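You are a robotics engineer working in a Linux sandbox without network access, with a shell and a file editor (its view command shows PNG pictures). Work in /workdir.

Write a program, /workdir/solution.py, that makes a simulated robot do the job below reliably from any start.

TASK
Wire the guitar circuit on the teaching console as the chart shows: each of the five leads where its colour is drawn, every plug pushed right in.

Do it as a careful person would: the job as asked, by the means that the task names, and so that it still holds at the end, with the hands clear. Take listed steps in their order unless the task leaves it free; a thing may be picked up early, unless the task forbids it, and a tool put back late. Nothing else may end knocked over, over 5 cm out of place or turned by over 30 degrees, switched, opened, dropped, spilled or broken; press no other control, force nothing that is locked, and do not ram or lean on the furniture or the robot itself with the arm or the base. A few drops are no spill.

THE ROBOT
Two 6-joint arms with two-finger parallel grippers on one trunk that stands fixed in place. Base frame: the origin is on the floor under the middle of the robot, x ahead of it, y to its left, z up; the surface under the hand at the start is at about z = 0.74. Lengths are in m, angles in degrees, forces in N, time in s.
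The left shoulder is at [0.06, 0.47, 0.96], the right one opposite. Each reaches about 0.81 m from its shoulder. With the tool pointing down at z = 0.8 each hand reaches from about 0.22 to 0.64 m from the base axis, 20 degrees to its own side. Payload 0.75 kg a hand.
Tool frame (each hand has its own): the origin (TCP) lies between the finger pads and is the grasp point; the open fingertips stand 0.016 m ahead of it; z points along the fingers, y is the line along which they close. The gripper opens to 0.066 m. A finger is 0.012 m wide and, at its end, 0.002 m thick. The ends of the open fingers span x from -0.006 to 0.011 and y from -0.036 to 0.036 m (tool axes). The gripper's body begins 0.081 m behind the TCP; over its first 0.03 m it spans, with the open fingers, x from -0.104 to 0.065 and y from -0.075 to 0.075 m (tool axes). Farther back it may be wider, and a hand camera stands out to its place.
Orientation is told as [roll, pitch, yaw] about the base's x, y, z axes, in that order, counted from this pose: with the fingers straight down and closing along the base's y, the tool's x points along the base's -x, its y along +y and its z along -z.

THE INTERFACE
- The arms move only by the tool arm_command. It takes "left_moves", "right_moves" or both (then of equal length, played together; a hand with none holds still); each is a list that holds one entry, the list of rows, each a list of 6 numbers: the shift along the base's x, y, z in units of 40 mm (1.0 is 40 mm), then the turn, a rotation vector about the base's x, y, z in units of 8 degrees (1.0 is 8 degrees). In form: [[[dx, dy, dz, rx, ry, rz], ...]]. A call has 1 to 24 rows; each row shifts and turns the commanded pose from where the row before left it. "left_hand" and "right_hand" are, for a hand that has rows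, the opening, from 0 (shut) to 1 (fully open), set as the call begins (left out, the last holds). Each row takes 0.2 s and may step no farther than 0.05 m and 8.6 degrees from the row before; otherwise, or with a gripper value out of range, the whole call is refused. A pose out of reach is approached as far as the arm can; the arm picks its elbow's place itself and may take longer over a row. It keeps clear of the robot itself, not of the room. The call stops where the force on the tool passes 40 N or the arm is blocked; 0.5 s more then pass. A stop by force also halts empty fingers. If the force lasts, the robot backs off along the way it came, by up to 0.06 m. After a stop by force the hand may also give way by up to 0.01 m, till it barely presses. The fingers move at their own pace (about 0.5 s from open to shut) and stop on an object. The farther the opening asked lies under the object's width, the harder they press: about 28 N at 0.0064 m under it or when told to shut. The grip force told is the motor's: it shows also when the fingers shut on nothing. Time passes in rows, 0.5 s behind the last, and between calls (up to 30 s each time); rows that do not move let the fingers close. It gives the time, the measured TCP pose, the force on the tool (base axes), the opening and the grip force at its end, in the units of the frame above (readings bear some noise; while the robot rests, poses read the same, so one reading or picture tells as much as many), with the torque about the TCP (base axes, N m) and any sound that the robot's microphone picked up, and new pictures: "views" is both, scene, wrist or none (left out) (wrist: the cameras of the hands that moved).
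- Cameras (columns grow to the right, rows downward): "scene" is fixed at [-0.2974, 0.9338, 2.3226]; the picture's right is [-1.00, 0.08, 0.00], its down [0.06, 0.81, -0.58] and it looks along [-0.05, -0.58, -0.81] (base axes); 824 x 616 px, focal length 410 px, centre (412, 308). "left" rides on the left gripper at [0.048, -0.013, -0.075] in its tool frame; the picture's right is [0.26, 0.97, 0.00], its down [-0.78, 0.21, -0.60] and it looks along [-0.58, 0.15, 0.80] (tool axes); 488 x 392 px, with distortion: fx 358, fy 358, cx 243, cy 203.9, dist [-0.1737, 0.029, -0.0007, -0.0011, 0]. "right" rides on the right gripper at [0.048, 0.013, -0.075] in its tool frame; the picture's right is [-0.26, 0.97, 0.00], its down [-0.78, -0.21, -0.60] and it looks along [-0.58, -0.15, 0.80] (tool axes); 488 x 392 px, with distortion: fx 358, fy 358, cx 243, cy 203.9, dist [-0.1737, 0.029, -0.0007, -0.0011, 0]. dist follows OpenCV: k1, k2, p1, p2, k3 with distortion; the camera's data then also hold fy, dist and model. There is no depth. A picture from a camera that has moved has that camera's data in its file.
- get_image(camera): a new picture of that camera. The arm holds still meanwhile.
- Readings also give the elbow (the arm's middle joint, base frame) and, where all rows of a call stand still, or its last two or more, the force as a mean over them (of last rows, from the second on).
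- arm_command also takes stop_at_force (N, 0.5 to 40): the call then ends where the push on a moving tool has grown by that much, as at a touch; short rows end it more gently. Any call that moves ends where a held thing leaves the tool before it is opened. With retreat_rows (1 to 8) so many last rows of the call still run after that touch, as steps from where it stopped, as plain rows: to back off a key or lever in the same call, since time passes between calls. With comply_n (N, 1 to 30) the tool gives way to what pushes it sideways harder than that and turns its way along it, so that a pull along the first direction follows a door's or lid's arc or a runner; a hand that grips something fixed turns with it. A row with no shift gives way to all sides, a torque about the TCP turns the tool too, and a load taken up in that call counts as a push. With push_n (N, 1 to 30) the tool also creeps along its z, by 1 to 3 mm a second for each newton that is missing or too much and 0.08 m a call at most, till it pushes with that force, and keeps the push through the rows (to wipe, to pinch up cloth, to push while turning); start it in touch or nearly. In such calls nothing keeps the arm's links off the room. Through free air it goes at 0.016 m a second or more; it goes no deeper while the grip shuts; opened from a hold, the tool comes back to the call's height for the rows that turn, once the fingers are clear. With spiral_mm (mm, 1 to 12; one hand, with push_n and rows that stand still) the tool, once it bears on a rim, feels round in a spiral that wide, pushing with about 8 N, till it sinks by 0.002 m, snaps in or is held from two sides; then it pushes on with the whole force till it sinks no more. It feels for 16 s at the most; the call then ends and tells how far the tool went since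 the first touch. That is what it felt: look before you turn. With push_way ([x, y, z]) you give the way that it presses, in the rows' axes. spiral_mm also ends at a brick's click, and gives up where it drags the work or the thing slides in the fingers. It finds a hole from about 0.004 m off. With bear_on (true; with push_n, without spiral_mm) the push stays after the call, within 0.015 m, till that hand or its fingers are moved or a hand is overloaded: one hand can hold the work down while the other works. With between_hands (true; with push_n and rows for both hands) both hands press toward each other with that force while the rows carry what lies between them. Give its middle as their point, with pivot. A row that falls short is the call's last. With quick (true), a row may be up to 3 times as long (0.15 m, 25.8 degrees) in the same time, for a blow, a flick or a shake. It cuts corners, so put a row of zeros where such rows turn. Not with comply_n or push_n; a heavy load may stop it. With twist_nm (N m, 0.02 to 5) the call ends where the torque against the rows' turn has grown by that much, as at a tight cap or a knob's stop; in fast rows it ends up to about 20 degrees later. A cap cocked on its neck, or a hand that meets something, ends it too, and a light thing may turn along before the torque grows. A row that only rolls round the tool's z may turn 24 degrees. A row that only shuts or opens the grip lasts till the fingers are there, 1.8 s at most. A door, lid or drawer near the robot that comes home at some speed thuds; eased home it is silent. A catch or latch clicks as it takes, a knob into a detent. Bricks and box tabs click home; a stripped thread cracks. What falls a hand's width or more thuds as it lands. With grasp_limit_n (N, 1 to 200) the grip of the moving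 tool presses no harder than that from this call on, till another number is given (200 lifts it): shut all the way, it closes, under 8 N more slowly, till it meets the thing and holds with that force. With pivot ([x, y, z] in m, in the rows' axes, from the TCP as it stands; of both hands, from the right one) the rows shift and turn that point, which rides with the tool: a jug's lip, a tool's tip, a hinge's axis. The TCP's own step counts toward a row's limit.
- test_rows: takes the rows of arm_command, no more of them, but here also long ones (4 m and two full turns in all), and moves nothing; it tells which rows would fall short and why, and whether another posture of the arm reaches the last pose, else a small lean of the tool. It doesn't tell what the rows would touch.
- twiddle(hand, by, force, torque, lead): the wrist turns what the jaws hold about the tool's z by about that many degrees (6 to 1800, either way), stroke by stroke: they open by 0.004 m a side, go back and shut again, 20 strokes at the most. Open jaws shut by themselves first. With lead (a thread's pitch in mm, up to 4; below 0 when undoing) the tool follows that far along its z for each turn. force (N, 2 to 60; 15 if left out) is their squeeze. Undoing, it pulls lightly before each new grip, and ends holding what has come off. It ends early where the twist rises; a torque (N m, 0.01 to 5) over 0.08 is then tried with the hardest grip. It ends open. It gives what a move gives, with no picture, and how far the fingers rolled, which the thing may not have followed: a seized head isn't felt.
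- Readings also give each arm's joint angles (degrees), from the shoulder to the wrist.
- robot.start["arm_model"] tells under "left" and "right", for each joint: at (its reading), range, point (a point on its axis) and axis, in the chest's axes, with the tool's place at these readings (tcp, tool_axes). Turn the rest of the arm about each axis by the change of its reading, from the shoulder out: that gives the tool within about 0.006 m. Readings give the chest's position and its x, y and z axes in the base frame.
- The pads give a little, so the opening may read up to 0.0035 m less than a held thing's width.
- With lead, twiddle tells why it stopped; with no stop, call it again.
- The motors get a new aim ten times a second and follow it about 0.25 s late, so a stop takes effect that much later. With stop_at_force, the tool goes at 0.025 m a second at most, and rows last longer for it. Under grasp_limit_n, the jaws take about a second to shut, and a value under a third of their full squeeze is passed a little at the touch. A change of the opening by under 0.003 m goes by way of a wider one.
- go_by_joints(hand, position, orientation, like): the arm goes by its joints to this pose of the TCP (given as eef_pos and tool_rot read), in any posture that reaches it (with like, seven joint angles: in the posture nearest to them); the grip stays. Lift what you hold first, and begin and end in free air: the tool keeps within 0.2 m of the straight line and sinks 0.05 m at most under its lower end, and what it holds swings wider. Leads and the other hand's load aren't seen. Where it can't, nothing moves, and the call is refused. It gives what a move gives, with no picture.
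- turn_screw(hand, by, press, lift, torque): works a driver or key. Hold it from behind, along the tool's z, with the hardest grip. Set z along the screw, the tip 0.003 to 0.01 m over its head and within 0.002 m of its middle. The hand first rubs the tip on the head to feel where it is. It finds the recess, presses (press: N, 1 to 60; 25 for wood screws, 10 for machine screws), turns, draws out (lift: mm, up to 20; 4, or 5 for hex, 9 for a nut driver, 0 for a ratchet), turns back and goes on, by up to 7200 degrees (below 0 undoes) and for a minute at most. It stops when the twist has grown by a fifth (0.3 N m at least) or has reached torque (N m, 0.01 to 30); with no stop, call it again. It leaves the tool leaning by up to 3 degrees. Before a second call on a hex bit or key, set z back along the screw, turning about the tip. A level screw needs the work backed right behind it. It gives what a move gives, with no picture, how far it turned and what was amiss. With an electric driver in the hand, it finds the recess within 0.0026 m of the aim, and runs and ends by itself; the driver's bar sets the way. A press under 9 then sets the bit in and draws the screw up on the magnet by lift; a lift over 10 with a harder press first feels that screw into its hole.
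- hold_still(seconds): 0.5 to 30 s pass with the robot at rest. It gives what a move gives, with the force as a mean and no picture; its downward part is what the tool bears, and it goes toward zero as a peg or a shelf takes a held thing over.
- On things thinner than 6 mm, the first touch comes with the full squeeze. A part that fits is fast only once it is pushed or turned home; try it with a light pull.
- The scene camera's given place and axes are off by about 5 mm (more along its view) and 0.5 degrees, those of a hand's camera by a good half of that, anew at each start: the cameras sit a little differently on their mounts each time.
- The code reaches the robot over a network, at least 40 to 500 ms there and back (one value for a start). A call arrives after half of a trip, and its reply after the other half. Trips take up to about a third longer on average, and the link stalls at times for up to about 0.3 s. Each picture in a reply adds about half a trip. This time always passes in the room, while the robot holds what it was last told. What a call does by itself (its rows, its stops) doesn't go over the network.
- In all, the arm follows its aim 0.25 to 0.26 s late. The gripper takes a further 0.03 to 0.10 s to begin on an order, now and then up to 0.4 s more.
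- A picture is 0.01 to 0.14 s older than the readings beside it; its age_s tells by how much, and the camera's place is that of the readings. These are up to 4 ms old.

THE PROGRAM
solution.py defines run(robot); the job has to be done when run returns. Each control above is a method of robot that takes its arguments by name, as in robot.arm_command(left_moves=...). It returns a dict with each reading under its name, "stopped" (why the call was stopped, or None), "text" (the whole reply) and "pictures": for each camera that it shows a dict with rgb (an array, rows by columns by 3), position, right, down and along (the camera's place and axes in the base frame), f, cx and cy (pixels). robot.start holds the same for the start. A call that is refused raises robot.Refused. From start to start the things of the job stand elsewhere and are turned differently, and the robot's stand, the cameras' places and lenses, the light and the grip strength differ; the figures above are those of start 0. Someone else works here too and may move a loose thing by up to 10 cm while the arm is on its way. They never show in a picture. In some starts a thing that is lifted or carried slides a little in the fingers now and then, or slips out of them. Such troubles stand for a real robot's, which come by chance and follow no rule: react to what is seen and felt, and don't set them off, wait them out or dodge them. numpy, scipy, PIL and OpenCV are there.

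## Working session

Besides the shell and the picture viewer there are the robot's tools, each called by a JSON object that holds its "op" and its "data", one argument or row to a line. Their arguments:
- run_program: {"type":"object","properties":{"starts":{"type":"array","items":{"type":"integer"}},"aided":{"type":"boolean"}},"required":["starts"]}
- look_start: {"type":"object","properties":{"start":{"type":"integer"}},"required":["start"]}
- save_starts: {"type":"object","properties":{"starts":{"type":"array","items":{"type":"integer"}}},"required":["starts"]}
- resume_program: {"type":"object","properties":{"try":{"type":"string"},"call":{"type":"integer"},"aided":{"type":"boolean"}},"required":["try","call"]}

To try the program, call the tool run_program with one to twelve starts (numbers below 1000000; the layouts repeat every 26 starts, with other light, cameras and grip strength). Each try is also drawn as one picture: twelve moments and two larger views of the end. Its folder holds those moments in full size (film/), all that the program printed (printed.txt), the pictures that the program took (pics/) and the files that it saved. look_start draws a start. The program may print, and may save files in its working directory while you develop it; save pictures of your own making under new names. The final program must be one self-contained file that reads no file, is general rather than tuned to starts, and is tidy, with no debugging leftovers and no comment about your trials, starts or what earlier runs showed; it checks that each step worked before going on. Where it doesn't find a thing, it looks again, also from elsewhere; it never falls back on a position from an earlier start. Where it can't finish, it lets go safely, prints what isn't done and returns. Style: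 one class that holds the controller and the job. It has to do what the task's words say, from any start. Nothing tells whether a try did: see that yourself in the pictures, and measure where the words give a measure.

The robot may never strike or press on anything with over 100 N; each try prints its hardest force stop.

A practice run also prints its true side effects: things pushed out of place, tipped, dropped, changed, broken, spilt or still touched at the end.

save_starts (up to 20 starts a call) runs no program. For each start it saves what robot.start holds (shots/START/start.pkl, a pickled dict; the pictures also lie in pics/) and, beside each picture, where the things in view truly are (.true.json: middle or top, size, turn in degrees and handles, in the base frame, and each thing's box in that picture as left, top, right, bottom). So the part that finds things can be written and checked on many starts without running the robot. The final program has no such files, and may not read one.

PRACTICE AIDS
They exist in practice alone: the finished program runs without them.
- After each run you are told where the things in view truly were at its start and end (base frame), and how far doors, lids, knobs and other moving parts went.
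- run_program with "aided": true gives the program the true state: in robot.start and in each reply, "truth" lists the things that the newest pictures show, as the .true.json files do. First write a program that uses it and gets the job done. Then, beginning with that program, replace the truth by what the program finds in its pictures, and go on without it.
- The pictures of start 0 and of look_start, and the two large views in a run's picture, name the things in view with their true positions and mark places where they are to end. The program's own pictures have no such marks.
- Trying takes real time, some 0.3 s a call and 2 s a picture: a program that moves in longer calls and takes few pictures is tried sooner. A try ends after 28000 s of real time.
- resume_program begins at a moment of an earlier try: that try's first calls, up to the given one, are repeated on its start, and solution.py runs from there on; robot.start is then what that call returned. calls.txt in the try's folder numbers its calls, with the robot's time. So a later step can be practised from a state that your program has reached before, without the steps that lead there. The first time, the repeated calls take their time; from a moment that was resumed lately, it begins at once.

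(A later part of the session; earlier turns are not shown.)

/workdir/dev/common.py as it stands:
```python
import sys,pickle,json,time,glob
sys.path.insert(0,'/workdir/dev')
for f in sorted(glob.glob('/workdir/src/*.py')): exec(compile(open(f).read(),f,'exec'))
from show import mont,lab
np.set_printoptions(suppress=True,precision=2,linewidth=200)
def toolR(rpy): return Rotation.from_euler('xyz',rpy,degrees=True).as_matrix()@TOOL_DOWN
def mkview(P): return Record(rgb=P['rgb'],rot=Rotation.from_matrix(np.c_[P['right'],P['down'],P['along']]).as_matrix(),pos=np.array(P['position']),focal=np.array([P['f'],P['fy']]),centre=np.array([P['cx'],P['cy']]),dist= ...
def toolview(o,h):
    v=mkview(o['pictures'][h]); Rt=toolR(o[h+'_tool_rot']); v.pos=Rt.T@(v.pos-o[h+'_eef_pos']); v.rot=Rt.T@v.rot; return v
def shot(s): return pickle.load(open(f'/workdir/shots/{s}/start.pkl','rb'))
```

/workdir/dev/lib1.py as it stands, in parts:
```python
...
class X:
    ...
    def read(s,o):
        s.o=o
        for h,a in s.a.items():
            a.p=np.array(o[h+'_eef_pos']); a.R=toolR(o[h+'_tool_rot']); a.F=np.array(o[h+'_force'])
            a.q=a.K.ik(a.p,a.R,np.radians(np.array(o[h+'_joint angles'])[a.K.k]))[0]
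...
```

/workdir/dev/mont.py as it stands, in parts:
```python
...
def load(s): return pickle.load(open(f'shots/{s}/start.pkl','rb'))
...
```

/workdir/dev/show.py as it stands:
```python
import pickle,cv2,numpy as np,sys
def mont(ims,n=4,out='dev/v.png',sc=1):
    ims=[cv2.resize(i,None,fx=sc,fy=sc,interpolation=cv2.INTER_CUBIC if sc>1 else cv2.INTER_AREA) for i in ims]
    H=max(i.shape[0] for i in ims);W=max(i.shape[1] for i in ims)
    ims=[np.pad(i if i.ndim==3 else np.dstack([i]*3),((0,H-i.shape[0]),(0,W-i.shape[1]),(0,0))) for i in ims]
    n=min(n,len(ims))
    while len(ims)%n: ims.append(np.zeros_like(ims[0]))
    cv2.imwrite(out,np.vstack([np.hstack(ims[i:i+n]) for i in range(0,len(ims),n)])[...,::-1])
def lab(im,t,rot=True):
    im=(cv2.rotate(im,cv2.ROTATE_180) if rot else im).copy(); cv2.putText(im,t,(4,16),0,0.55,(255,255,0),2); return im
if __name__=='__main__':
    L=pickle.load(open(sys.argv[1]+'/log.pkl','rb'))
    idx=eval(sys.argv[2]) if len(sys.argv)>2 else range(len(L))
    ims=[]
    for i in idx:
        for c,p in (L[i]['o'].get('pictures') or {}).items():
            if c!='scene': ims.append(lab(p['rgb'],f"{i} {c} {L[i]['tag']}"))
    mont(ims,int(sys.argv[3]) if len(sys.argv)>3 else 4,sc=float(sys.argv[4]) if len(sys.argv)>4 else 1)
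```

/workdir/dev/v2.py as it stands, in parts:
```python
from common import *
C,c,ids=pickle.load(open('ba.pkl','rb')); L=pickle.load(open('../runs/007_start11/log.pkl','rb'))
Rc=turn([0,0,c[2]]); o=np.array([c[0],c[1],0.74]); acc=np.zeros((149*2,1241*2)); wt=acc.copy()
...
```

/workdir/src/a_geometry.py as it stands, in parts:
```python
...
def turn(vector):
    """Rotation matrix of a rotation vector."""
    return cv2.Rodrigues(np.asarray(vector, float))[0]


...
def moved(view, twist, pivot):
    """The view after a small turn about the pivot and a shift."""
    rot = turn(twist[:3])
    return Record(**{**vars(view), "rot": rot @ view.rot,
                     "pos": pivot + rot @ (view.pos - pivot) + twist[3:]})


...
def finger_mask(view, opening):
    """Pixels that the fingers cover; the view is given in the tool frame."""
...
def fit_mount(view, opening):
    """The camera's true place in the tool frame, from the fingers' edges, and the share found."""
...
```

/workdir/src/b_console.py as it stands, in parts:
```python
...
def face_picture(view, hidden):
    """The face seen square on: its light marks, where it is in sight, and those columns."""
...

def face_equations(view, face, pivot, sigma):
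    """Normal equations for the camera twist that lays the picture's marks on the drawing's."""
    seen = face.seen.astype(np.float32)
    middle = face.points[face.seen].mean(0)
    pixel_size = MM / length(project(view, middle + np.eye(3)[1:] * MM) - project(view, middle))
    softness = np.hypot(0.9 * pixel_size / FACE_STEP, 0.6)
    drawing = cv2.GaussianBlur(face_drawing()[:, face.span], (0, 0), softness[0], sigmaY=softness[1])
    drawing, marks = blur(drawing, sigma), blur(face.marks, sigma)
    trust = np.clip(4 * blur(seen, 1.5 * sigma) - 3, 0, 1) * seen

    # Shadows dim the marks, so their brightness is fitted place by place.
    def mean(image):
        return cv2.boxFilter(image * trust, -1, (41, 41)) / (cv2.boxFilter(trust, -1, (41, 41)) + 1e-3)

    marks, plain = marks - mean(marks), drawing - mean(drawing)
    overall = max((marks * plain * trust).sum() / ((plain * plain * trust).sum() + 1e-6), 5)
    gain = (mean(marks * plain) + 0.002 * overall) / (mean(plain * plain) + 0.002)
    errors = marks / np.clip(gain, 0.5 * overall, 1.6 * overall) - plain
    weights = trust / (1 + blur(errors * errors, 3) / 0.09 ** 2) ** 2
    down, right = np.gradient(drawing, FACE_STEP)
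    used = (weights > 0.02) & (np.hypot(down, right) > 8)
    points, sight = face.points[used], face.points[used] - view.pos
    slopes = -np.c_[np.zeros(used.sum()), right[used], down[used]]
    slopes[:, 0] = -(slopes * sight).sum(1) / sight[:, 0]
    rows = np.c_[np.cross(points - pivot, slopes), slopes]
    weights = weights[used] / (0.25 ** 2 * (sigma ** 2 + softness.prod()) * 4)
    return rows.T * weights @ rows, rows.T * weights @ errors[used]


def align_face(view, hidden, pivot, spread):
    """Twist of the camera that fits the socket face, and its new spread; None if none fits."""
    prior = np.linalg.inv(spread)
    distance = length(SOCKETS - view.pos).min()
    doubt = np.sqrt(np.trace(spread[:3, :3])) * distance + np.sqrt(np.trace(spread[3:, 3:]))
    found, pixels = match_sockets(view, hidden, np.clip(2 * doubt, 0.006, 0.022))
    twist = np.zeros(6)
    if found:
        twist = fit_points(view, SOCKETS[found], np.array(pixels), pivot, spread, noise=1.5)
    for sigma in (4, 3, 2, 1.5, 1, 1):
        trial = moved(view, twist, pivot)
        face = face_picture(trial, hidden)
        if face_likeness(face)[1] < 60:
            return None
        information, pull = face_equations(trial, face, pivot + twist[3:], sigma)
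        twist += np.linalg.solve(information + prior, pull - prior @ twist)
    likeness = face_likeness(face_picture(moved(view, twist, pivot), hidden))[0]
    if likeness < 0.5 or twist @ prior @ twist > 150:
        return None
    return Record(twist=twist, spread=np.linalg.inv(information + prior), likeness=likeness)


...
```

View /workdir/dev/v.png

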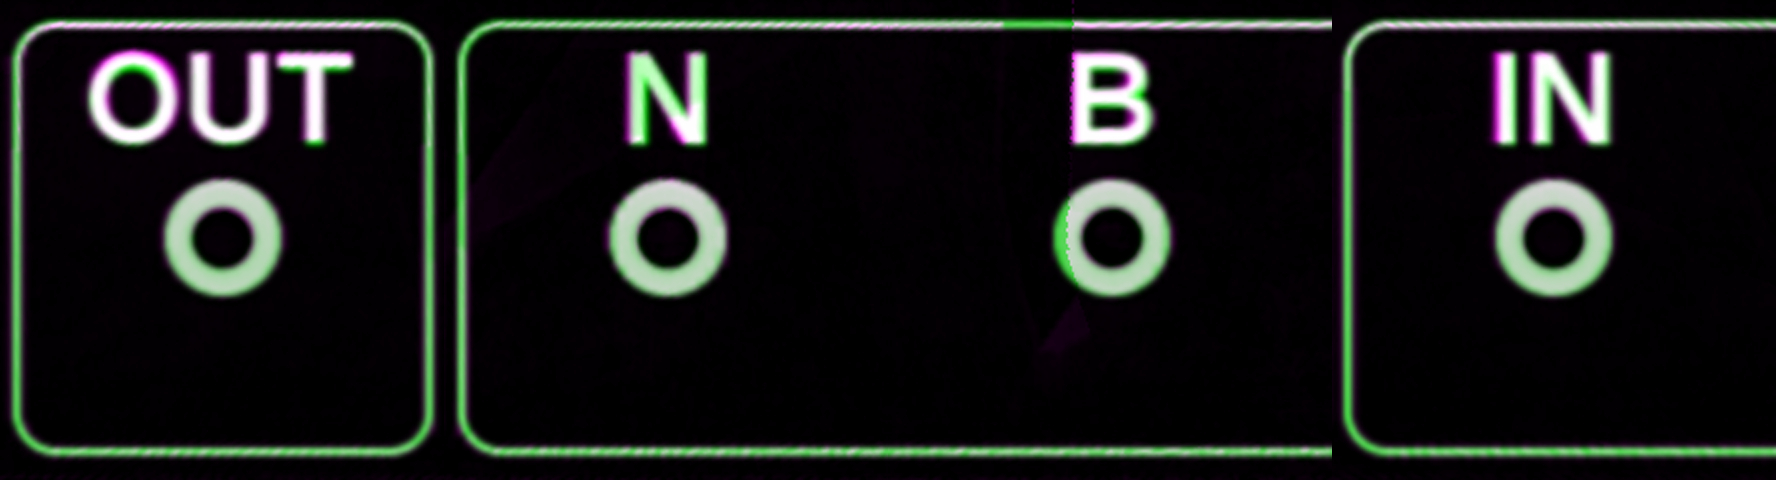

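```bash
cd /workdir/dev; cat > v3.py <<'E'
from common import *
import inspect
src=open('../src/b_console.py').read(); a=src.index('def face_equations'); b=src.index('def align_face')
exec(src[a:b].replace('def face_equations','def feq').replace('return rows.T * weights @ rows, rows.T * weights @ errors[used]','return rows,weights,errors[used],points,slopes'))
C,c,ids=pickle.load(open('ba.pkl','rb')); L=pickle.load(open('../runs/007_start11/log.pkl','rb'))
Rc=turn([0,0,c[2]]); o=np.array([c[0],c[1],0.74]); H=0;g=0; tw=[]
names=[f'u{k}' for k in range(10)]+['lab v','lab sv','OUT su','top','bot','fr l','fr r','face x']
for (R,t),i in zip(C,ids):
    if i in(7,18): continue
    h=L[i]['h']; tv=toolview(L[i]['o'],h); tv.pos=fit_mount(tv,.066)[0]; m=finger_mask(tv,.066); v=mkview(L[i]['o']['pictures'][h]); v.rot=Rc.T@R; v.pos=Rc.T@(t-o); tot=np.zeros(6)
    for _ in range(2):
        f=align_face(v,m,v.pos,np.diag([2*DEG]*3+[.006]*3)**2); v=moved(v,f.twist,v.pos); tot+=f.twist
    tw.append(np.r_[i,np.degrees(tot[:3]),tot[3:]*1e3])
    rows,w,e,P,S=feq(v,face_picture(v,m),v.pos,1)
    k=np.abs(P[:,1:2]-SOCKETS[:,1]).argmin(1); u=-(P[:,1]-SOCKETS[k,1])*1e3; z=(P[:,2]-SOCKET_Z)*1e3; su,sv=S[:,1],-S[:,2]
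    lb=(z>9.5)&(z<24.8)&(abs(u)<20); ring=np.hypot(u,z)<9.5; out=np.array([l=='OUT' for l in LABELS])[k]
    X=np.c_[np.stack([su*lb*(k==j) for j in range(10)],1),sv*lb,sv*lb*(z-17.35)/5.5,su*lb*out*u/15,sv*(z>24.8),sv*(z<-23),su*(u<-22),su*(u>22),-S[:,0]*~ring]*1e-3
    A=np.c_[rows,X]; N=A.T*w@A; r=A.T*w@e; N[:6,:6]+=np.diag([1/(3*DEG)**2]*3+[1e4]*3); iv=np.linalg.inv(N[:6,:6])
    H=H+N[6:,6:]-N[6:,:6]@iv@N[:6,6:]; g=g+r[6:]-N[6:,:6]@iv@r[:6]
for nn in(len(names),len(names)-1):
    Hh=H[:nn,:nn]+np.eye(nn); print(' '.join(f'{n}={x:.2f}({s:.2f})' for n,x,s in zip(names,np.linalg.solve(Hh,g[:nn]),np.sqrt(np.diag(np.linalg.inv(Hh))))))
print(np.array(tw).T)
E
python3 v3.py
```

```text
u0=0.10(0.09) u1=0.11(0.08) u2=-0.44(0.15) u3=-0.33(0.17) u4=0.15(0.08) u5=-0.23(0.12) u6=0.18(0.09) u7=-0.26(0.12) u8=0.24(0.10) u9=-0.22(0.13) lab v=0.11(0.06) lab sv=0.08(0.04) OUT su=-0.03(0.05) top=-0.13(0.06) bot=-0.14(0.09) fr l=0.06(0.04) fr r=0.10(0.05) face x=0.05(0.06)
u0=0.10(0.09) u1=0.11(0.08) u2=-0.44(0.15) u3=-0.33(0.17) u4=0.15(0.08) u5=-0.23(0.12) u6=0.18(0.09) u7=-0.26(0.12) u8=0.24(0.10) u9=-0.22(0.13) lab v=0.14(0.05) lab sv=0.07(0.04) OUT su=-0.03(0.05) top=-0.11(0.05) bot=-0.09(0.07) fr l=0.07(0.04) fr r=0.10(0.05)
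[[ 1.    2.    3.    4.    5.    6.    8.    9.   10.   11.   13.   14.   15.   16.   17.   19.   20.   21.   22.   23.   24.   25.   26.  ]
 [ 0.09  0.06 -0.22  0.02 -0.08 -0.11 -0.49 -0.28 -0.31 -0.04  0.37 -0.16  0.55  0.33  0.07 -0.06  0.17  0.52 -0.04 -0.4   0.16  0.01  0.03]
 [-0.13  0.73  1.16  1.53 -0.06 -0.01  0.14  0.99  0.37 -0.47  0.69  1.16  2.67  0.1   1.1   0.74  0.64  0.79  0.25  0.63  0.67  1.19 -0.18]
 [-0.43  0.07 -0.73  0.19  0.19 -0.17 -0.31 -0.22 -0.12 -0.03  0.55 -0.47  1.74  0.56 -0.07 -0.06  0.22  0.39 -0.33 -0.36 -0.02 -0.05  0.03]
 [-0.23  1.96  1.02  1.84 -0.55 -0.08  1.24  3.46  0.59 -1.6   2.28  0.99  1.01  1.78  0.89  1.55  1.76  2.55  0.11  2.11  2.14  2.6  -0.54]
 [ 1.55 -0.07  2.9  -0.62 -0.28  0.55  3.16  2.07  1.27  0.3  -2.22  1.84 -6.55 -2.14  0.27  0.32 -0.75 -1.71  1.28  3.14 -0.49  0.26 -0.21]
 [ 0.14  2.39  4.04  5.42  0.59  0.24 -0.17  4.06  0.9  -1.87  2.    4.28  9.96  0.04  4.21  1.7   1.1   1.02  1.66  2.96  3.09  2.99 -0.74]]
```

```bash
cd /workdir; ls; ls src dev runs; cat src/a_geometry.py
```

```text
dev
pics
runs
shots
solution.py
src
start0
dev:
ba.pkl
c1.py
c2.py
c3.py
c4.py
cam.py
common.py
f1.py
f2.py
kin.py
lib0.py
lib1.py
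m0.png
m12.png
m18.png
m24.png
m6.png
mont.py
mosaic.pkl
plot.py
rg.pkl
scenes.png
show.py
sv.pkl
t1.py
t2.py
t3.py
t4.py
t5.py
tr.py
v.png
v1.py
v2.py
v3.py

runs:
002_start1
004_start0
005_start0
006_start0
006_start1
007_start11
008_start11

src:
a_geometry.py
b_console.py
"""Wire the guitar circuit on the teaching console as its chart shows.

All seeing and planning is done in the console's frame: the origin lies on the bench under the
middle of the socket face, x points into the console, y to the left, z up.  The arms' readings
are a few millimetres and degrees off, so each wrist picture is aligned with a drawing of the
socket face, which tells where that hand truly is.
"""
from functools import lru_cache
from itertools import product
from types import SimpleNamespace as Record

import cv2
import numpy as np
from scipy import ndimage
from scipy.spatial.transform import Rotation

MM = 0.001
DEG = np.pi / 180
BENCH_Z = 0.74
EX, EY, EZ = np.eye(3)

# The arms.
SIDE = {"left": 1, "right": -1}
JOINTS = [0, 1, 3, 4, 5, 6]
TOOL_DOWN = np.diag([-1.0, 1.0, -1.0])
FULL_OPENING = 0.066
# Half of the dead band that friction gives each joint.
JOINT_PLAY = np.array([0.16, 1.2, 0.43, 0.16, 0.28, 0.17]) * DEG
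# Outline of a finger in the tool frame, y counted outward from its pad: front edge, end, back.
FINGER = np.array([[-10, 0, -30], [-1.6, 0, 16.3], [8.1, 0, 16.3], [8.1, 1.5, 16.3],
                   [14.8, 16.5, -15]]) * MM

# The console's face: the label over each socket, and the sockets that share a printed frame.
LABELS = ["OUT", "OUT", "N", "B", "OUT", "IN", "OUT", "IN", "OUT", "IN"]
FRAMES = [(0, 0), (1, 1), (2, 4), (5, 6), (7, 8), (9, 9)]
SOCKET_PITCH = 0.055
SOCKET_Z = 0.033
SOCKETS = np.array([[0, (4.5 - i) * SOCKET_PITCH, SOCKET_Z] for i in range(10)])
CONSOLE_HALF = 0.3025
CONSOLE_TOP = 0.064

# A plug's own frame: x runs along it to the pin's tip, the origin is the barrel's middle.
BARREL_HALF = 0.013
PLUG_RADIUS = 0.00625
PIN_RADIUS = 0.0031
TIP_X = 0.045
TAIL_X = -0.023


# ---------------------------------------------------------------- geometry

def turn(vector):
    """Rotation matrix of a rotation vector."""
    return cv2.Rodrigues(np.asarray(vector, float))[0]


def turn_between(start, end):
    """Rotation vector that takes one orientation to another."""
    return Rotation.from_matrix(end @ start.T).as_rotvec()


def length(vector):
    return np.linalg.norm(vector, axis=-1)


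def unit(vector):
    return vector / np.maximum(length(vector), 1e-12)[..., None]


def grid(xs, ys, zs):
    """Points of a plane: the first varying coordinate runs down the rows."""
    return np.stack(np.meshgrid(xs, ys, zs, indexing="ij"), -1).squeeze()


def forward(model, q):
    """Tool position, tool axes and Jacobian of an arm at the joint angles q."""
    rot, shift, axes, points = np.eye(3), np.zeros(3), [], []
    for axis, point, angle in zip(model.axes, model.points, q - model.q0):
        axes.append(rot @ axis)
        points.append(rot @ point + shift)
        step = turn(axis * angle)
        shift, rot = shift + rot @ (point - step @ point), rot @ step
    pos, axes = rot @ model.pos + shift, np.array(axes)
    return pos, rot @ model.rot, np.vstack([np.cross(axes, pos - np.array(points)).T, axes.T])


def inverse(model, pos, rot, q):
    """Joint angles near q that reach the pose, and whether they do."""
    for _ in range(30):
        at, axes, jacobian = forward(model, q)
        error = np.r_[pos - at, turn_between(axes, rot)]
        if np.abs(error).max() < 1e-5:
            return q, True
        step = np.linalg.solve(jacobian.T @ jacobian + 1e-6 * np.eye(6), jacobian.T @ error)
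        q = np.clip(q + step * min(1, 0.3 / np.abs(step).max()), *model.limits.T)
    return q, False


def project(view, points):
    """Pixels at which a view shows the points."""
    local = (points - view.pos) @ view.rot
    depth = np.maximum(local[..., 2], 1e-3)
    x, y = local[..., 0] / depth, local[..., 1] / depth
    k1, k2, p1, p2, k3 = view.dist
    r2 = np.minimum(x * x + y * y, 2.0)
    gain = 1 + r2 * (k1 + r2 * (k2 + r2 * k3))
    bent = np.stack([x * gain + 2 * p1 * x * y + p2 * (r2 + 2 * x * x),
                     y * gain + 2 * p2 * x * y + p1 * (r2 + 2 * y * y)], -1)
    return bent * view.focal + view.centre


def rays(view, pixels):
    """Directions in which the pixels look."""
    ideal = ((np.asarray(pixels, float) - view.centre) / view.focal).reshape(-1, 1, 2)
    flat = cv2.undistortPointsIter(ideal, np.eye(3), view.dist, None, None, (3, 20, 1e-9))[:, 0]
    return (np.c_[flat, np.ones(len(flat))] @ view.rot.T).reshape(*np.shape(pixels)[:-1], 3)


def on_level(view, pixels, z):
    """Points at height z that the pixels show."""
    ways = rays(view, pixels)
    return view.pos + ways * ((z - view.pos[2]) / np.minimum(ways[..., 2:], -1e-3))


def sample(image, pixels, outside=0):
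    """Values of an image at an array of pixel positions."""
    flat = np.asarray(pixels, np.float32)
    flat = flat.reshape(-1, flat.shape[-2], 2)
    values = cv2.remap(image, flat, None, cv2.INTER_LINEAR, borderValue=(outside,) * 4)
    return values.reshape(*np.shape(pixels)[:-1], *image.shape[2:])


def blur(image, sigma):
    return cv2.GaussianBlur(image, (0, 0), sigma)


def disc(radius):
    size = 2 * max(int(round(radius)), 1) + 1
    return cv2.getStructuringElement(cv2.MORPH_ELLIPSE, (size, size))


def moved(view, twist, pivot):
    """The view after a small turn about the pivot and a shift."""
    rot = turn(twist[:3])
    return Record(**{**vars(view), "rot": rot @ view.rot,
                     "pos": pivot + rot @ (view.pos - pivot) + twist[3:]})


def pixel_jacobian(view, points, pivot):
    """How the points' pixels change as the points turn about the pivot and shift."""
    here = project(view, points)
    slopes = np.stack([project(view, points + 1e-5 * axis) - here for axis in np.eye(3)], -1) / 1e-5
    return here, np.concatenate([np.cross((points - pivot)[:, None], slopes), slopes], -1)


def nearest_edges(image, pixels, normals, reach):
    """Offsets along the normals to the strongest nearby edge, and that edge's strength."""
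    steps = np.arange(-reach - 1, reach + 1.01, 0.25)
    profile = sample(image, pixels[:, None] + steps[:, None] * normals[:, None])
    change = length((profile[:, 4:] - profile[:, :-4]).reshape(len(pixels), len(steps) - 4, -1))
    offsets = steps[2:-2]
    best = np.argmax(change * (1 - 0.4 * (offsets / reach) ** 2), axis=1)
    near = np.abs(offsets - offsets[best, None]) <= 1
    strength = change[np.arange(len(best)), best]
    weights = near * np.maximum(change - 0.7 * strength[:, None], 0) + 1e-9
    return weights @ offsets / weights.sum(1), strength


# ---------------------------------------------------------------- the hand in its own picture

def finger_outlines(opening):
    return [FINGER * [1, side, 1] + [0, side * opening / 2, 0] for side in (1, -1)]


def finger_mask(view, opening):
    """Pixels that the fingers cover; the view is given in the tool frame."""
    mask = np.zeros(view.rgb.shape[:2], np.uint8)
    for side, (root, front, back, outer, heel) in zip((1, -1), finger_outlines(opening)):
        corners = np.array([front + 1.5 * (root - front), front, back, outer, heel,
                            heel + [0.015, side * 0.03, -0.02], root + [-0.02, side * 0.06, 0]])
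        edges = np.linspace(corners, np.roll(corners, -1, 0), 8, axis=1).reshape(-1, 3)
        cv2.fillPoly(mask, [project(view, edges).round().astype(np.int32)], 1)
    return cv2.dilate(mask, disc(3)) > 0


def fit_mount(view, opening):
    """The camera's true place in the tool frame, from the fingers' edges, and the share found."""
    points, ways = [], []
    for root, front, back, outer, heel in finger_outlines(opening):
        for start, end, shares in ((front, root, np.linspace(0.04, 0.3, 12)),
                                   (front, back, np.linspace(0.2, 0.8, 8)),
                                   (outer, heel, np.linspace(0.08, 0.6, 14))):
            points += [start + share * (end - start) for share in shares]
            ways += [unit(end - start) * MM] * len(shares)
    points, ways = np.array(points), np.array(ways)
    dark = blur(np.clip(view.rgb.max(-1), 35, 110).astype(np.float32), 0.7)
    shift = np.zeros(6)
    for reach in (24, 16, 10, 6, 4, 3, 2):
        trial = moved(view, shift, np.zeros(3))
        pixels, slopes = pixel_jacobian(trial, points, np.zeros(3))
        normals = unit(project(trial, points + ways) - pixels)[:, ::-1] * [1, -1]
        offsets, strength = nearest_edges(dark, pixels, normals, reach)
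        rows = -np.einsum("ni,nij->nj", normals, slopes[..., 3:])
        step = np.zeros(3)
        for _ in range(5):
            weights = (strength > 12) / (1 + ((offsets - rows @ step) * 4 / reach) ** 2)
            step = np.linalg.solve(rows.T * weights @ rows + np.eye(3) / 0.004 ** 2,
                                   rows.T * weights @ offsets - shift[3:] / 0.004 ** 2)
        shift[3:] += step
    return view.pos + shift[3:], np.mean((strength > 12) & (np.abs(offsets) < 1))
```

```bash
cd /workdir; cat src/b_console.py; cat dev/common.py; cat dev/lib1.py
```

```text
# ---------------------------------------------------------------- the console

FACE_STEP = 0.0005
FACE_POINTS = grid(0, np.arange(620, -621, -1) * FACE_STEP,
                   np.arange(140, -9, -1) * FACE_STEP).swapaxes(0, 1)


def arc(u, v, radius_u, radius_v, start=0, end=360):
    angles = np.linspace(start, end, 24) * DEG
    return list(zip(u + radius_u * np.cos(angles), v + radius_v * np.sin(angles)))


def label_strokes(label):
    """A label's pen strokes, in millimetres to the right of and above its socket."""
    low, high = 11.85, 22.85

    def stem(u):
        return [(u, low - 2), (u, high + 2)]

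    def letter_n(u):
        return [stem(u), [(u + 0.4, high - 0.3), (u + 6.9, low + 0.3)], stem(u + 7.3)]

    return {"OUT": [arc(-11.3, 17.35, 4.4, 4.7), [(-2.9, high + 2), *arc(0.75, 16, 3.65, 3.35, 180, 360),
                                                  (4.4, high + 2)],
                    [(7.8, 22), (15.3, 22)], [(11.5, 22), (11.5, low - 2)]],
            "IN": [stem(-5.8), *letter_n(-1.4)],
            "N": letter_n(-3.65),
            "B": [stem(-3.6), [(-3.6, 22), *arc(1, 19.8, 2.4, 2.2, 90, -90), (-3.6, 17.6)],
                  [(-3.6, 17.4), *arc(1.2, 15.05, 2.8, 2.35, 90, -90), (-3.6, 12.7)]]}[label]


@lru_cache
def face_drawing():
    """The light marks of the socket face, sampled at FACE_POINTS."""
    fine = 5
    image = np.zeros(np.multiply(FACE_POINTS.shape[:2], fine), np.uint8)
    scale = fine * MM / FACE_STEP

    def place(socket, points):
        corner = (FACE_POINTS[0, 0] - SOCKETS[socket])[1:] / MM
        return (corner + np.multiply(points, [1, -1])) * scale + (fine - 1) / 2

    def draw(socket, points, width, shade):
        line = (place(socket, points) * 16).round().astype(np.int32)
        cv2.polylines(image, [line], False, shade, round(width * scale), cv2.LINE_8, 4)

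    for socket, label in enumerate(LABELS):
        for stroke in label_strokes(label):
            draw(socket, stroke, 2.0, 255)
    top, bottom = place(0, [(0, 23), (0, 11.7)])[:, 1].round().astype(int)
    image[:top] = image[bottom + 1:] = 0
    for first, last in FRAMES:
        left, right = -20.8, 20.8 + (last - first) * SOCKET_PITCH / MM
        corners = [(right, 21.7), (left, 21.7), (left, -21.7), (right, -21.7)]
        outline = sum((arc(*corner, 5, 5, 90 * i, 90 * i + 90) for i, corner in enumerate(corners)), [])
        draw(first, outline + outline[:1], 0.7, 255)
    for socket in range(len(SOCKETS)):
        for radius, shade in ((7.25, 215), (3.85, 0)):
            centre = (place(socket, (0, 0)) * 16).round().astype(int)
            cv2.circle(image, tuple(centre), round(radius * scale * 16), shade, -1, cv2.LINE_8, 4)
    return cv2.resize(image, FACE_POINTS.shape[1::-1], interpolation=cv2.INTER_AREA) / np.float32(255)


def face_picture(view, hidden):
    """The face seen square on: its light marks, where it is in sight, and those columns."""
    in_sight = (~hidden).astype(np.float32)
    columns = np.flatnonzero(sample(in_sight, project(view, FACE_POINTS[10::20, ::10])).max(0) > 0.5)
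    if len(columns) < 2:
        return None
    span = slice(max(10 * columns[0] - 40, 0), 10 * columns[-1] + 40)
    points = FACE_POINTS[:, span]
    pixels = project(view, points)
    grey = sample(view.rgb.min(-1).astype(np.float32), pixels)
    marks = cv2.morphologyEx(blur(grey, 0.6), cv2.MORPH_TOPHAT, np.ones((23, 23), np.uint8))
    inside = (np.abs(points[..., 1]) < 0.285) & (np.abs(points[..., 2] - SOCKET_Z) < 0.029)
    seen = (sample(in_sight, pixels) > 0.99) & inside
    return Record(marks=marks, seen=seen, points=points, pixels=pixels, span=span)


def match_sockets(view, hidden, reach):
    """The sockets found within reach of where the view expects them, and their pixels."""
    face = face_picture(view, hidden)
    if face is None:
        return [], []
    margin = round(reach / FACE_STEP)
    marks = np.pad(blur(face.marks * face.seen, 1.5), margin + 40)
    seen = np.pad(face.seen, margin + 40)
    drawing = blur(face_drawing(), 2.0)
    found, pixels = [], []
    for index, socket in enumerate(SOCKETS):
        col, row = ((FACE_POINTS[0, 0] - socket)[1:] / FACE_STEP).round().astype(int)
        if not face.span.start <= col < face.span.start + face.seen.shape[1]:
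            continue
        patch = drawing[row - 52:row + 22, col - 38:col + 39]
        top, left = row - 12, col - face.span.start + 2
        window = np.s_[top:top + 74 + 2 * margin, left:left + 77 + 2 * margin]
        if seen[window].mean() < 0.1:
            continue
        scores = cv2.matchTemplate(marks[window], patch, cv2.TM_CCOEFF_NORMED)
        _, score, _, (right, down) = cv2.minMaxLoc(scores)
        if score > 0.62:
            found.append(index)
            pixels.append(project(view, socket - np.array([0, right - margin, down - margin]) * FACE_STEP))
    return found, pixels


def fit_points(view, points, pixels, pivot, spread, noise=1.0):
    """The twist of the camera, held in by its spread, that puts the points on their pixels."""
    twist = np.zeros(6)
    for scale in (100, 30, 10, 5, 3, 3):
        here, slopes = pixel_jacobian(moved(view, twist, pivot), points, pivot + twist[3:])
        errors = pixels - here
        weights = np.repeat(1 / (1 + (length(errors) / scale / noise) ** 2), 2) / noise ** 2
        rows, prior = -slopes.reshape(-1, 6), np.linalg.inv(spread)
        twist += np.linalg.solve(rows.T * weights @ rows + prior,
                                 rows.T * weights @ errors.ravel() - prior @ twist)
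    return twist


def face_likeness(face):
    """Correlation of a face picture with the drawing, and the marked area (mm2) that is in sight."""
    if face is None or face.seen.sum() < 400:
        return 0.0, 0.0
    drawing = face_drawing()[:, face.span]
    pair = np.cov(blur(face.marks, 1.5)[face.seen], blur(drawing, 2.0)[face.seen])
    area = drawing[face.seen].sum() * (FACE_STEP / MM) ** 2
    return pair[0, 1] / np.sqrt(pair[0, 0] * pair[1, 1] + 1e-9), area


def face_equations(view, face, pivot, sigma):
    """Normal equations for the camera twist that lays the picture's marks on the drawing's."""
    seen = face.seen.astype(np.float32)
    middle = face.points[face.seen].mean(0)
    pixel_size = MM / length(project(view, middle + np.eye(3)[1:] * MM) - project(view, middle))
    softness = np.hypot(0.9 * pixel_size / FACE_STEP, 0.6)
    drawing = cv2.GaussianBlur(face_drawing()[:, face.span], (0, 0), softness[0], sigmaY=softness[1])
    drawing, marks = blur(drawing, sigma), blur(face.marks, sigma)
    trust = np.clip(4 * blur(seen, 1.5 * sigma) - 3, 0, 1) * seen

    # Shadows dim the marks, so their brightness is fitted place by place.
    def mean(image):
        return cv2.boxFilter(image * trust, -1, (41, 41)) / (cv2.boxFilter(trust, -1, (41, 41)) + 1e-3)

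    marks, plain = marks - mean(marks), drawing - mean(drawing)
    overall = max((marks * plain * trust).sum() / ((plain * plain * trust).sum() + 1e-6), 5)
    gain = (mean(marks * plain) + 0.002 * overall) / (mean(plain * plain) + 0.002)
    errors = marks / np.clip(gain, 0.5 * overall, 1.6 * overall) - plain
    weights = trust / (1 + blur(errors * errors, 3) / 0.09 ** 2) ** 2
    down, right = np.gradient(drawing, FACE_STEP)
    used = (weights > 0.02) & (np.hypot(down, right) > 8)
    points, sight = face.points[used], face.points[used] - view.pos
    slopes = -np.c_[np.zeros(used.sum()), right[used], down[used]]
    slopes[:, 0] = -(slopes * sight).sum(1) / sight[:, 0]
    rows = np.c_[np.cross(points - pivot, slopes), slopes]
    weights = weights[used] / (0.25 ** 2 * (sigma ** 2 + softness.prod()) * 4)
    return rows.T * weights @ rows, rows.T * weights @ errors[used]


def align_face(view, hidden, pivot, spread):
    """Twist of the camera that fits the socket face, and its new spread; None if none fits."""
    prior = np.linalg.inv(spread)
    distance = length(SOCKETS - view.pos).min()
    doubt = np.sqrt(np.trace(spread[:3, :3])) * distance + np.sqrt(np.trace(spread[3:, 3:]))
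    found, pixels = match_sockets(view, hidden, np.clip(2 * doubt, 0.006, 0.022))
    twist = np.zeros(6)
    if found:
        twist = fit_points(view, SOCKETS[found], np.array(pixels), pivot, spread, noise=1.5)
    for sigma in (4, 3, 2, 1.5, 1, 1):
        trial = moved(view, twist, pivot)
        face = face_picture(trial, hidden)
        if face_likeness(face)[1] < 60:
            return None
        information, pull = face_equations(trial, face, pivot + twist[3:], sigma)
        twist += np.linalg.solve(information + prior, pull - prior @ twist)
    likeness = face_likeness(face_picture(moved(view, twist, pivot), hidden))[0]
    if likeness < 0.5 or twist @ prior @ twist > 150:
        return None
    return Record(twist=twist, spread=np.linalg.inv(information + prior), likeness=likeness)


def ring_row(view, hidden):
    """Pixels of the longest row of socket rings and their steps along it; the view is in base axes."""
    step, best = 0.0007, ([], [])
    heights = np.arange(0.12, -0.06, -step) + BENCH_Z
    for ahead in (0.48, 0.55, 0.63):
        points = grid(ahead, np.arange(0.45, -0.45, -step) + view.pos[1], heights).swapaxes(0, 1)
        pixels = project(view, points)
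        grey = sample(view.rgb.min(-1).astype(np.float32), pixels)
        radius = np.hypot(*np.mgrid[-15:16, -15:16]) * step / MM
        ring = blur((np.abs(radius - 5.5) < 1.7).astype(np.float32), 1.2)
        scores = np.pad(cv2.matchTemplate(grey, ring, cv2.TM_CCOEFF_NORMED), 15)
        scores *= (sample((~hidden).astype(np.float32), pixels) > 0.9) & (blur(grey, 4) > 15)
        peaks = (scores > 0.8) & (scores == ndimage.maximum_filter(scores, 21))
        spots, quality = points[peaks], scores[peaks]
        for first, second in product(spots, spots):
            pitch = second - first
            if not (0.04 < -pitch[1] < 0.075 and abs(pitch[2]) < 0.012):
                continue
            steps = (spots - first) @ pitch / (pitch @ pitch)
            aside = length(spots - first - steps[:, None] * pitch)
            fits = (aside < 0.003) & (np.abs(steps - steps.round()) < 0.2) & (np.abs(steps) < 5)
            if quality[fits].sum() > sum(best[0]):
                best = quality[fits], (pixels[peaks][fits], steps[fits].round().astype(int))
    return best[1] if len(best[0]) >= 2 else None


def find_console(view, hidden):
    """The same view in the console's frame, from a view in base axes; None if that is unclear."""
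    row = ring_row(view, hidden)
    if row is None:
        return None
    pixels, steps = row
    steps = steps - steps.min()
    if steps.max() >= len(SOCKETS):
        return None
    origin = on_level(view, pixels, BENCH_Z + SOCKET_Z).mean(0) - SOCKETS[steps].mean(0)
    guess = moved(view, np.r_[0, 0, 0, -origin], view.pos)
    spread = np.diag([4 * DEG, 4 * DEG, 20 * DEG, 0.1, 0.1, 0.012]) ** 2
    guess = moved(guess, fit_points(guess, SOCKETS[steps], pixels, guess.pos, spread), guess.pos)
    spread = np.diag([2 * DEG] * 3 + [0.008] * 3) ** 2
    ranked = []
    for first in range(len(SOCKETS) - steps.max()):
        trial = moved(guess, np.r_[0, 0, 0, SOCKETS[first] - SOCKETS[0]], guess.pos)
        fit = align_face(trial, hidden, trial.pos, spread)
        if fit:
            trial = moved(trial, fit.twist, trial.pos)
            ranked.append((fit.likeness - 0.5 * dark_beyond_ends(trial, hidden), trial))
    ranked.sort(key=lambda entry: -entry[0])
    if not ranked or ranked[0][0] < 0.7 or (len(ranked) > 1 and ranked[0][0] - ranked[1][0] < 0.06):
        return None
    return ranked[0][1]


def dark_beyond_ends(view, hidden):
    """How far the places of the wooden end caps fail to look like wood, from 0 to 1."""
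    worst = 0.0
    for side in (1, -1):
        pixels = project(view, grid(0, side * np.linspace(0.297, 0.300, 3), np.linspace(0.015, 0.05, 8)))
        seen = sample((~hidden).astype(np.float32), pixels) > 0.9
        red, _, blue = sample(view.rgb.astype(np.float32), pixels)[seen].T
        if seen.sum() > 8:
            worst = max(worst, np.mean(red < 1.4 * blue))
    return worst

import sys,pickle,json,time,glob
sys.path.insert(0,'/workdir/dev')
for f in sorted(glob.glob('/workdir/src/*.py')): exec(compile(open(f).read(),f,'exec'))
from show import mont,lab
np.set_printoptions(suppress=True,precision=2,linewidth=200)
def toolR(rpy): return Rotation.from_euler('xyz',rpy,degrees=True).as_matrix()@TOOL_DOWN
def mkview(P): return Record(rgb=P['rgb'],rot=Rotation.from_matrix(np.c_[P['right'],P['down'],P['along']]).as_matrix(),pos=np.array(P['position']),focal=np.array([P['f'],P['fy']]),centre=np.array([P['cx'],P['cy']]),dist=np.array(P['dist'],float))
def toolview(o,h):
    v=mkview(o['pictures'][h]); Rt=toolR(o[h+'_tool_rot']); v.pos=Rt.T@(v.pos-o[h+'_eef_pos']); v.rot=Rt.T@v.rot; return v
def shot(s): return pickle.load(open(f'/workdir/shots/{s}/start.pkl','rb'))
import numpy as np, pickle, os, cv2
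from types import SimpleNamespace as NS
from scipy.spatial.transform import Rotation as Rot
R0=np.diag([-1.,1,-1])
def toolR(rpy): return Rot.from_euler('xyz',rpy,degrees=True).as_matrix()@R0
def rv(v): return Rot.from_rotvec(v).as_matrix()
def lg(R): return Rot.from_matrix(R).as_rotvec()
PLAY=np.radians([0.16,1.2,0.43,0.16,0.28,0.17])
class X:
    def __init__(s,robot):
        s.r=robot; s.log=[]; s.a={}
        st=robot.start
        M=st.get('arm_model') or pickle.load(open('/workdir/dev/am.pkl','rb'))
        for h in('left','right'):
            a=s.a[h]=NS(h=h,K=Kin(M[h],np.array(st['chest position'])))
        s.read(st)
        for a in s.a.values():
            a.cp,a.cR,a.qc=a.p.copy(),a.R.copy(),a.q.copy(); a.hi=PLAY.copy(); a.lo=-PLAY.copy()
    def read(s,o):
        s.o=o
        for h,a in s.a.items():
            a.p=np.array(o[h+'_eef_pos']); a.R=toolR(o[h+'_tool_rot']); a.F=np.array(o[h+'_force'])
            a.q=a.K.ik(a.p,a.R,np.radians(np.array(o[h+'_joint angles'])[a.K.k]))[0]
    def go(s,h,p=None,rpy=None,grip=None,step=0.03,rstep=6,views='none',still=0,tag='',R=None,learn=True,quiet=False,**kw):
        a=s.a[h]; p=a.p if p is None else np.array(p,float)
        if R is None: R=a.R if rpy is None else toolR(rpy)
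        d=p-a.p; w=lg(R@a.R.T)
        n=min(int(max(1,np.ceil(np.linalg.norm(d)/step),np.ceil(np.degrees(np.linalg.norm(w))/rstep))),20-still)
        q=a.q.copy(); rows=[]; cp,cR=a.cp,a.cR; lag=a.qc-a.q; way=np.zeros(6)
        for i in range(1,n+1):
            qn,ok=a.K.ik(a.p+d*i/n,rv(w*i/n)@a.R,q)
            if not ok: print('UNREACH',tag,p); return None
            dq=qn-q; k=np.clip(dq*n/np.radians(0.08),-1,1)
            lag=np.where(k>0,lag+(a.hi-lag)*k,lag+(lag-a.lo)*k); way=dq*n; q=qn
            pp,RR,_=a.K.fk(q+lag); dd=pp-cp; ww=lg(RR@cR.T)
            m=int(max(1,np.ceil(np.linalg.norm(dd)/0.048),np.ceil(np.degrees(np.linalg.norm(ww))/8.3)))
            rows+=[list(np.r_[dd/0.04,np.degrees(ww)/8]/m)]*m; cp,cR=pp,RR
        args={h+'_moves':[rows+[[0]*6]*still],'views':views}; args.update(kw)
        if grip is not None: args[h+'_hand']=grip
        q0=a.q.copy(); o=s.r.arm_command(**args); s.read(o); a.cp,a.cR,a.qc=cp,cR,q+lag
        if o['stopped'] or 'out of reach' in o['text']:
            print('   RESET',o['stopped'],[l for l in o['text'].split('\n') if 'reach' in l]); a.qc=a.q+lag; a.cp,a.cR,_=a.K.fk(a.qc)
        elif learn:
            obs=a.qc-a.q; mv=a.q-q0; up=(way>0)&(mv>np.radians(0.1)); dn=(way<0)&(mv<-np.radians(0.1))
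            e=np.where(up|(obs>a.hi),obs-a.hi,np.where(dn|(obs<a.lo),obs-a.lo,0)); a.hi+=0.6*e; a.lo+=0.6*e
        s.log.append(dict(tag=tag,h=h,o=dict(o),cp=cp,cR=cR,p=p,R=R,qc=a.qc.copy(),q=a.q.copy(),hi=a.hi.copy()))
        extra=[l for l in o['text'].split('\n') if not l.startswith(('time','left_','right_','chest','left joints','right joints'))]
        if not quiet: print(len(s.log)-1,tag,h[0],'p',a.p,'err',((a.p-p)*1000).round(1),'r',np.degrees(lg(a.R@R.T)).round(1),'F',a.F,'w',o[h+'_width'],extra or '')
        return o
    def save(s): pickle.dump(s.log,open('log.pkl','wb'))
```

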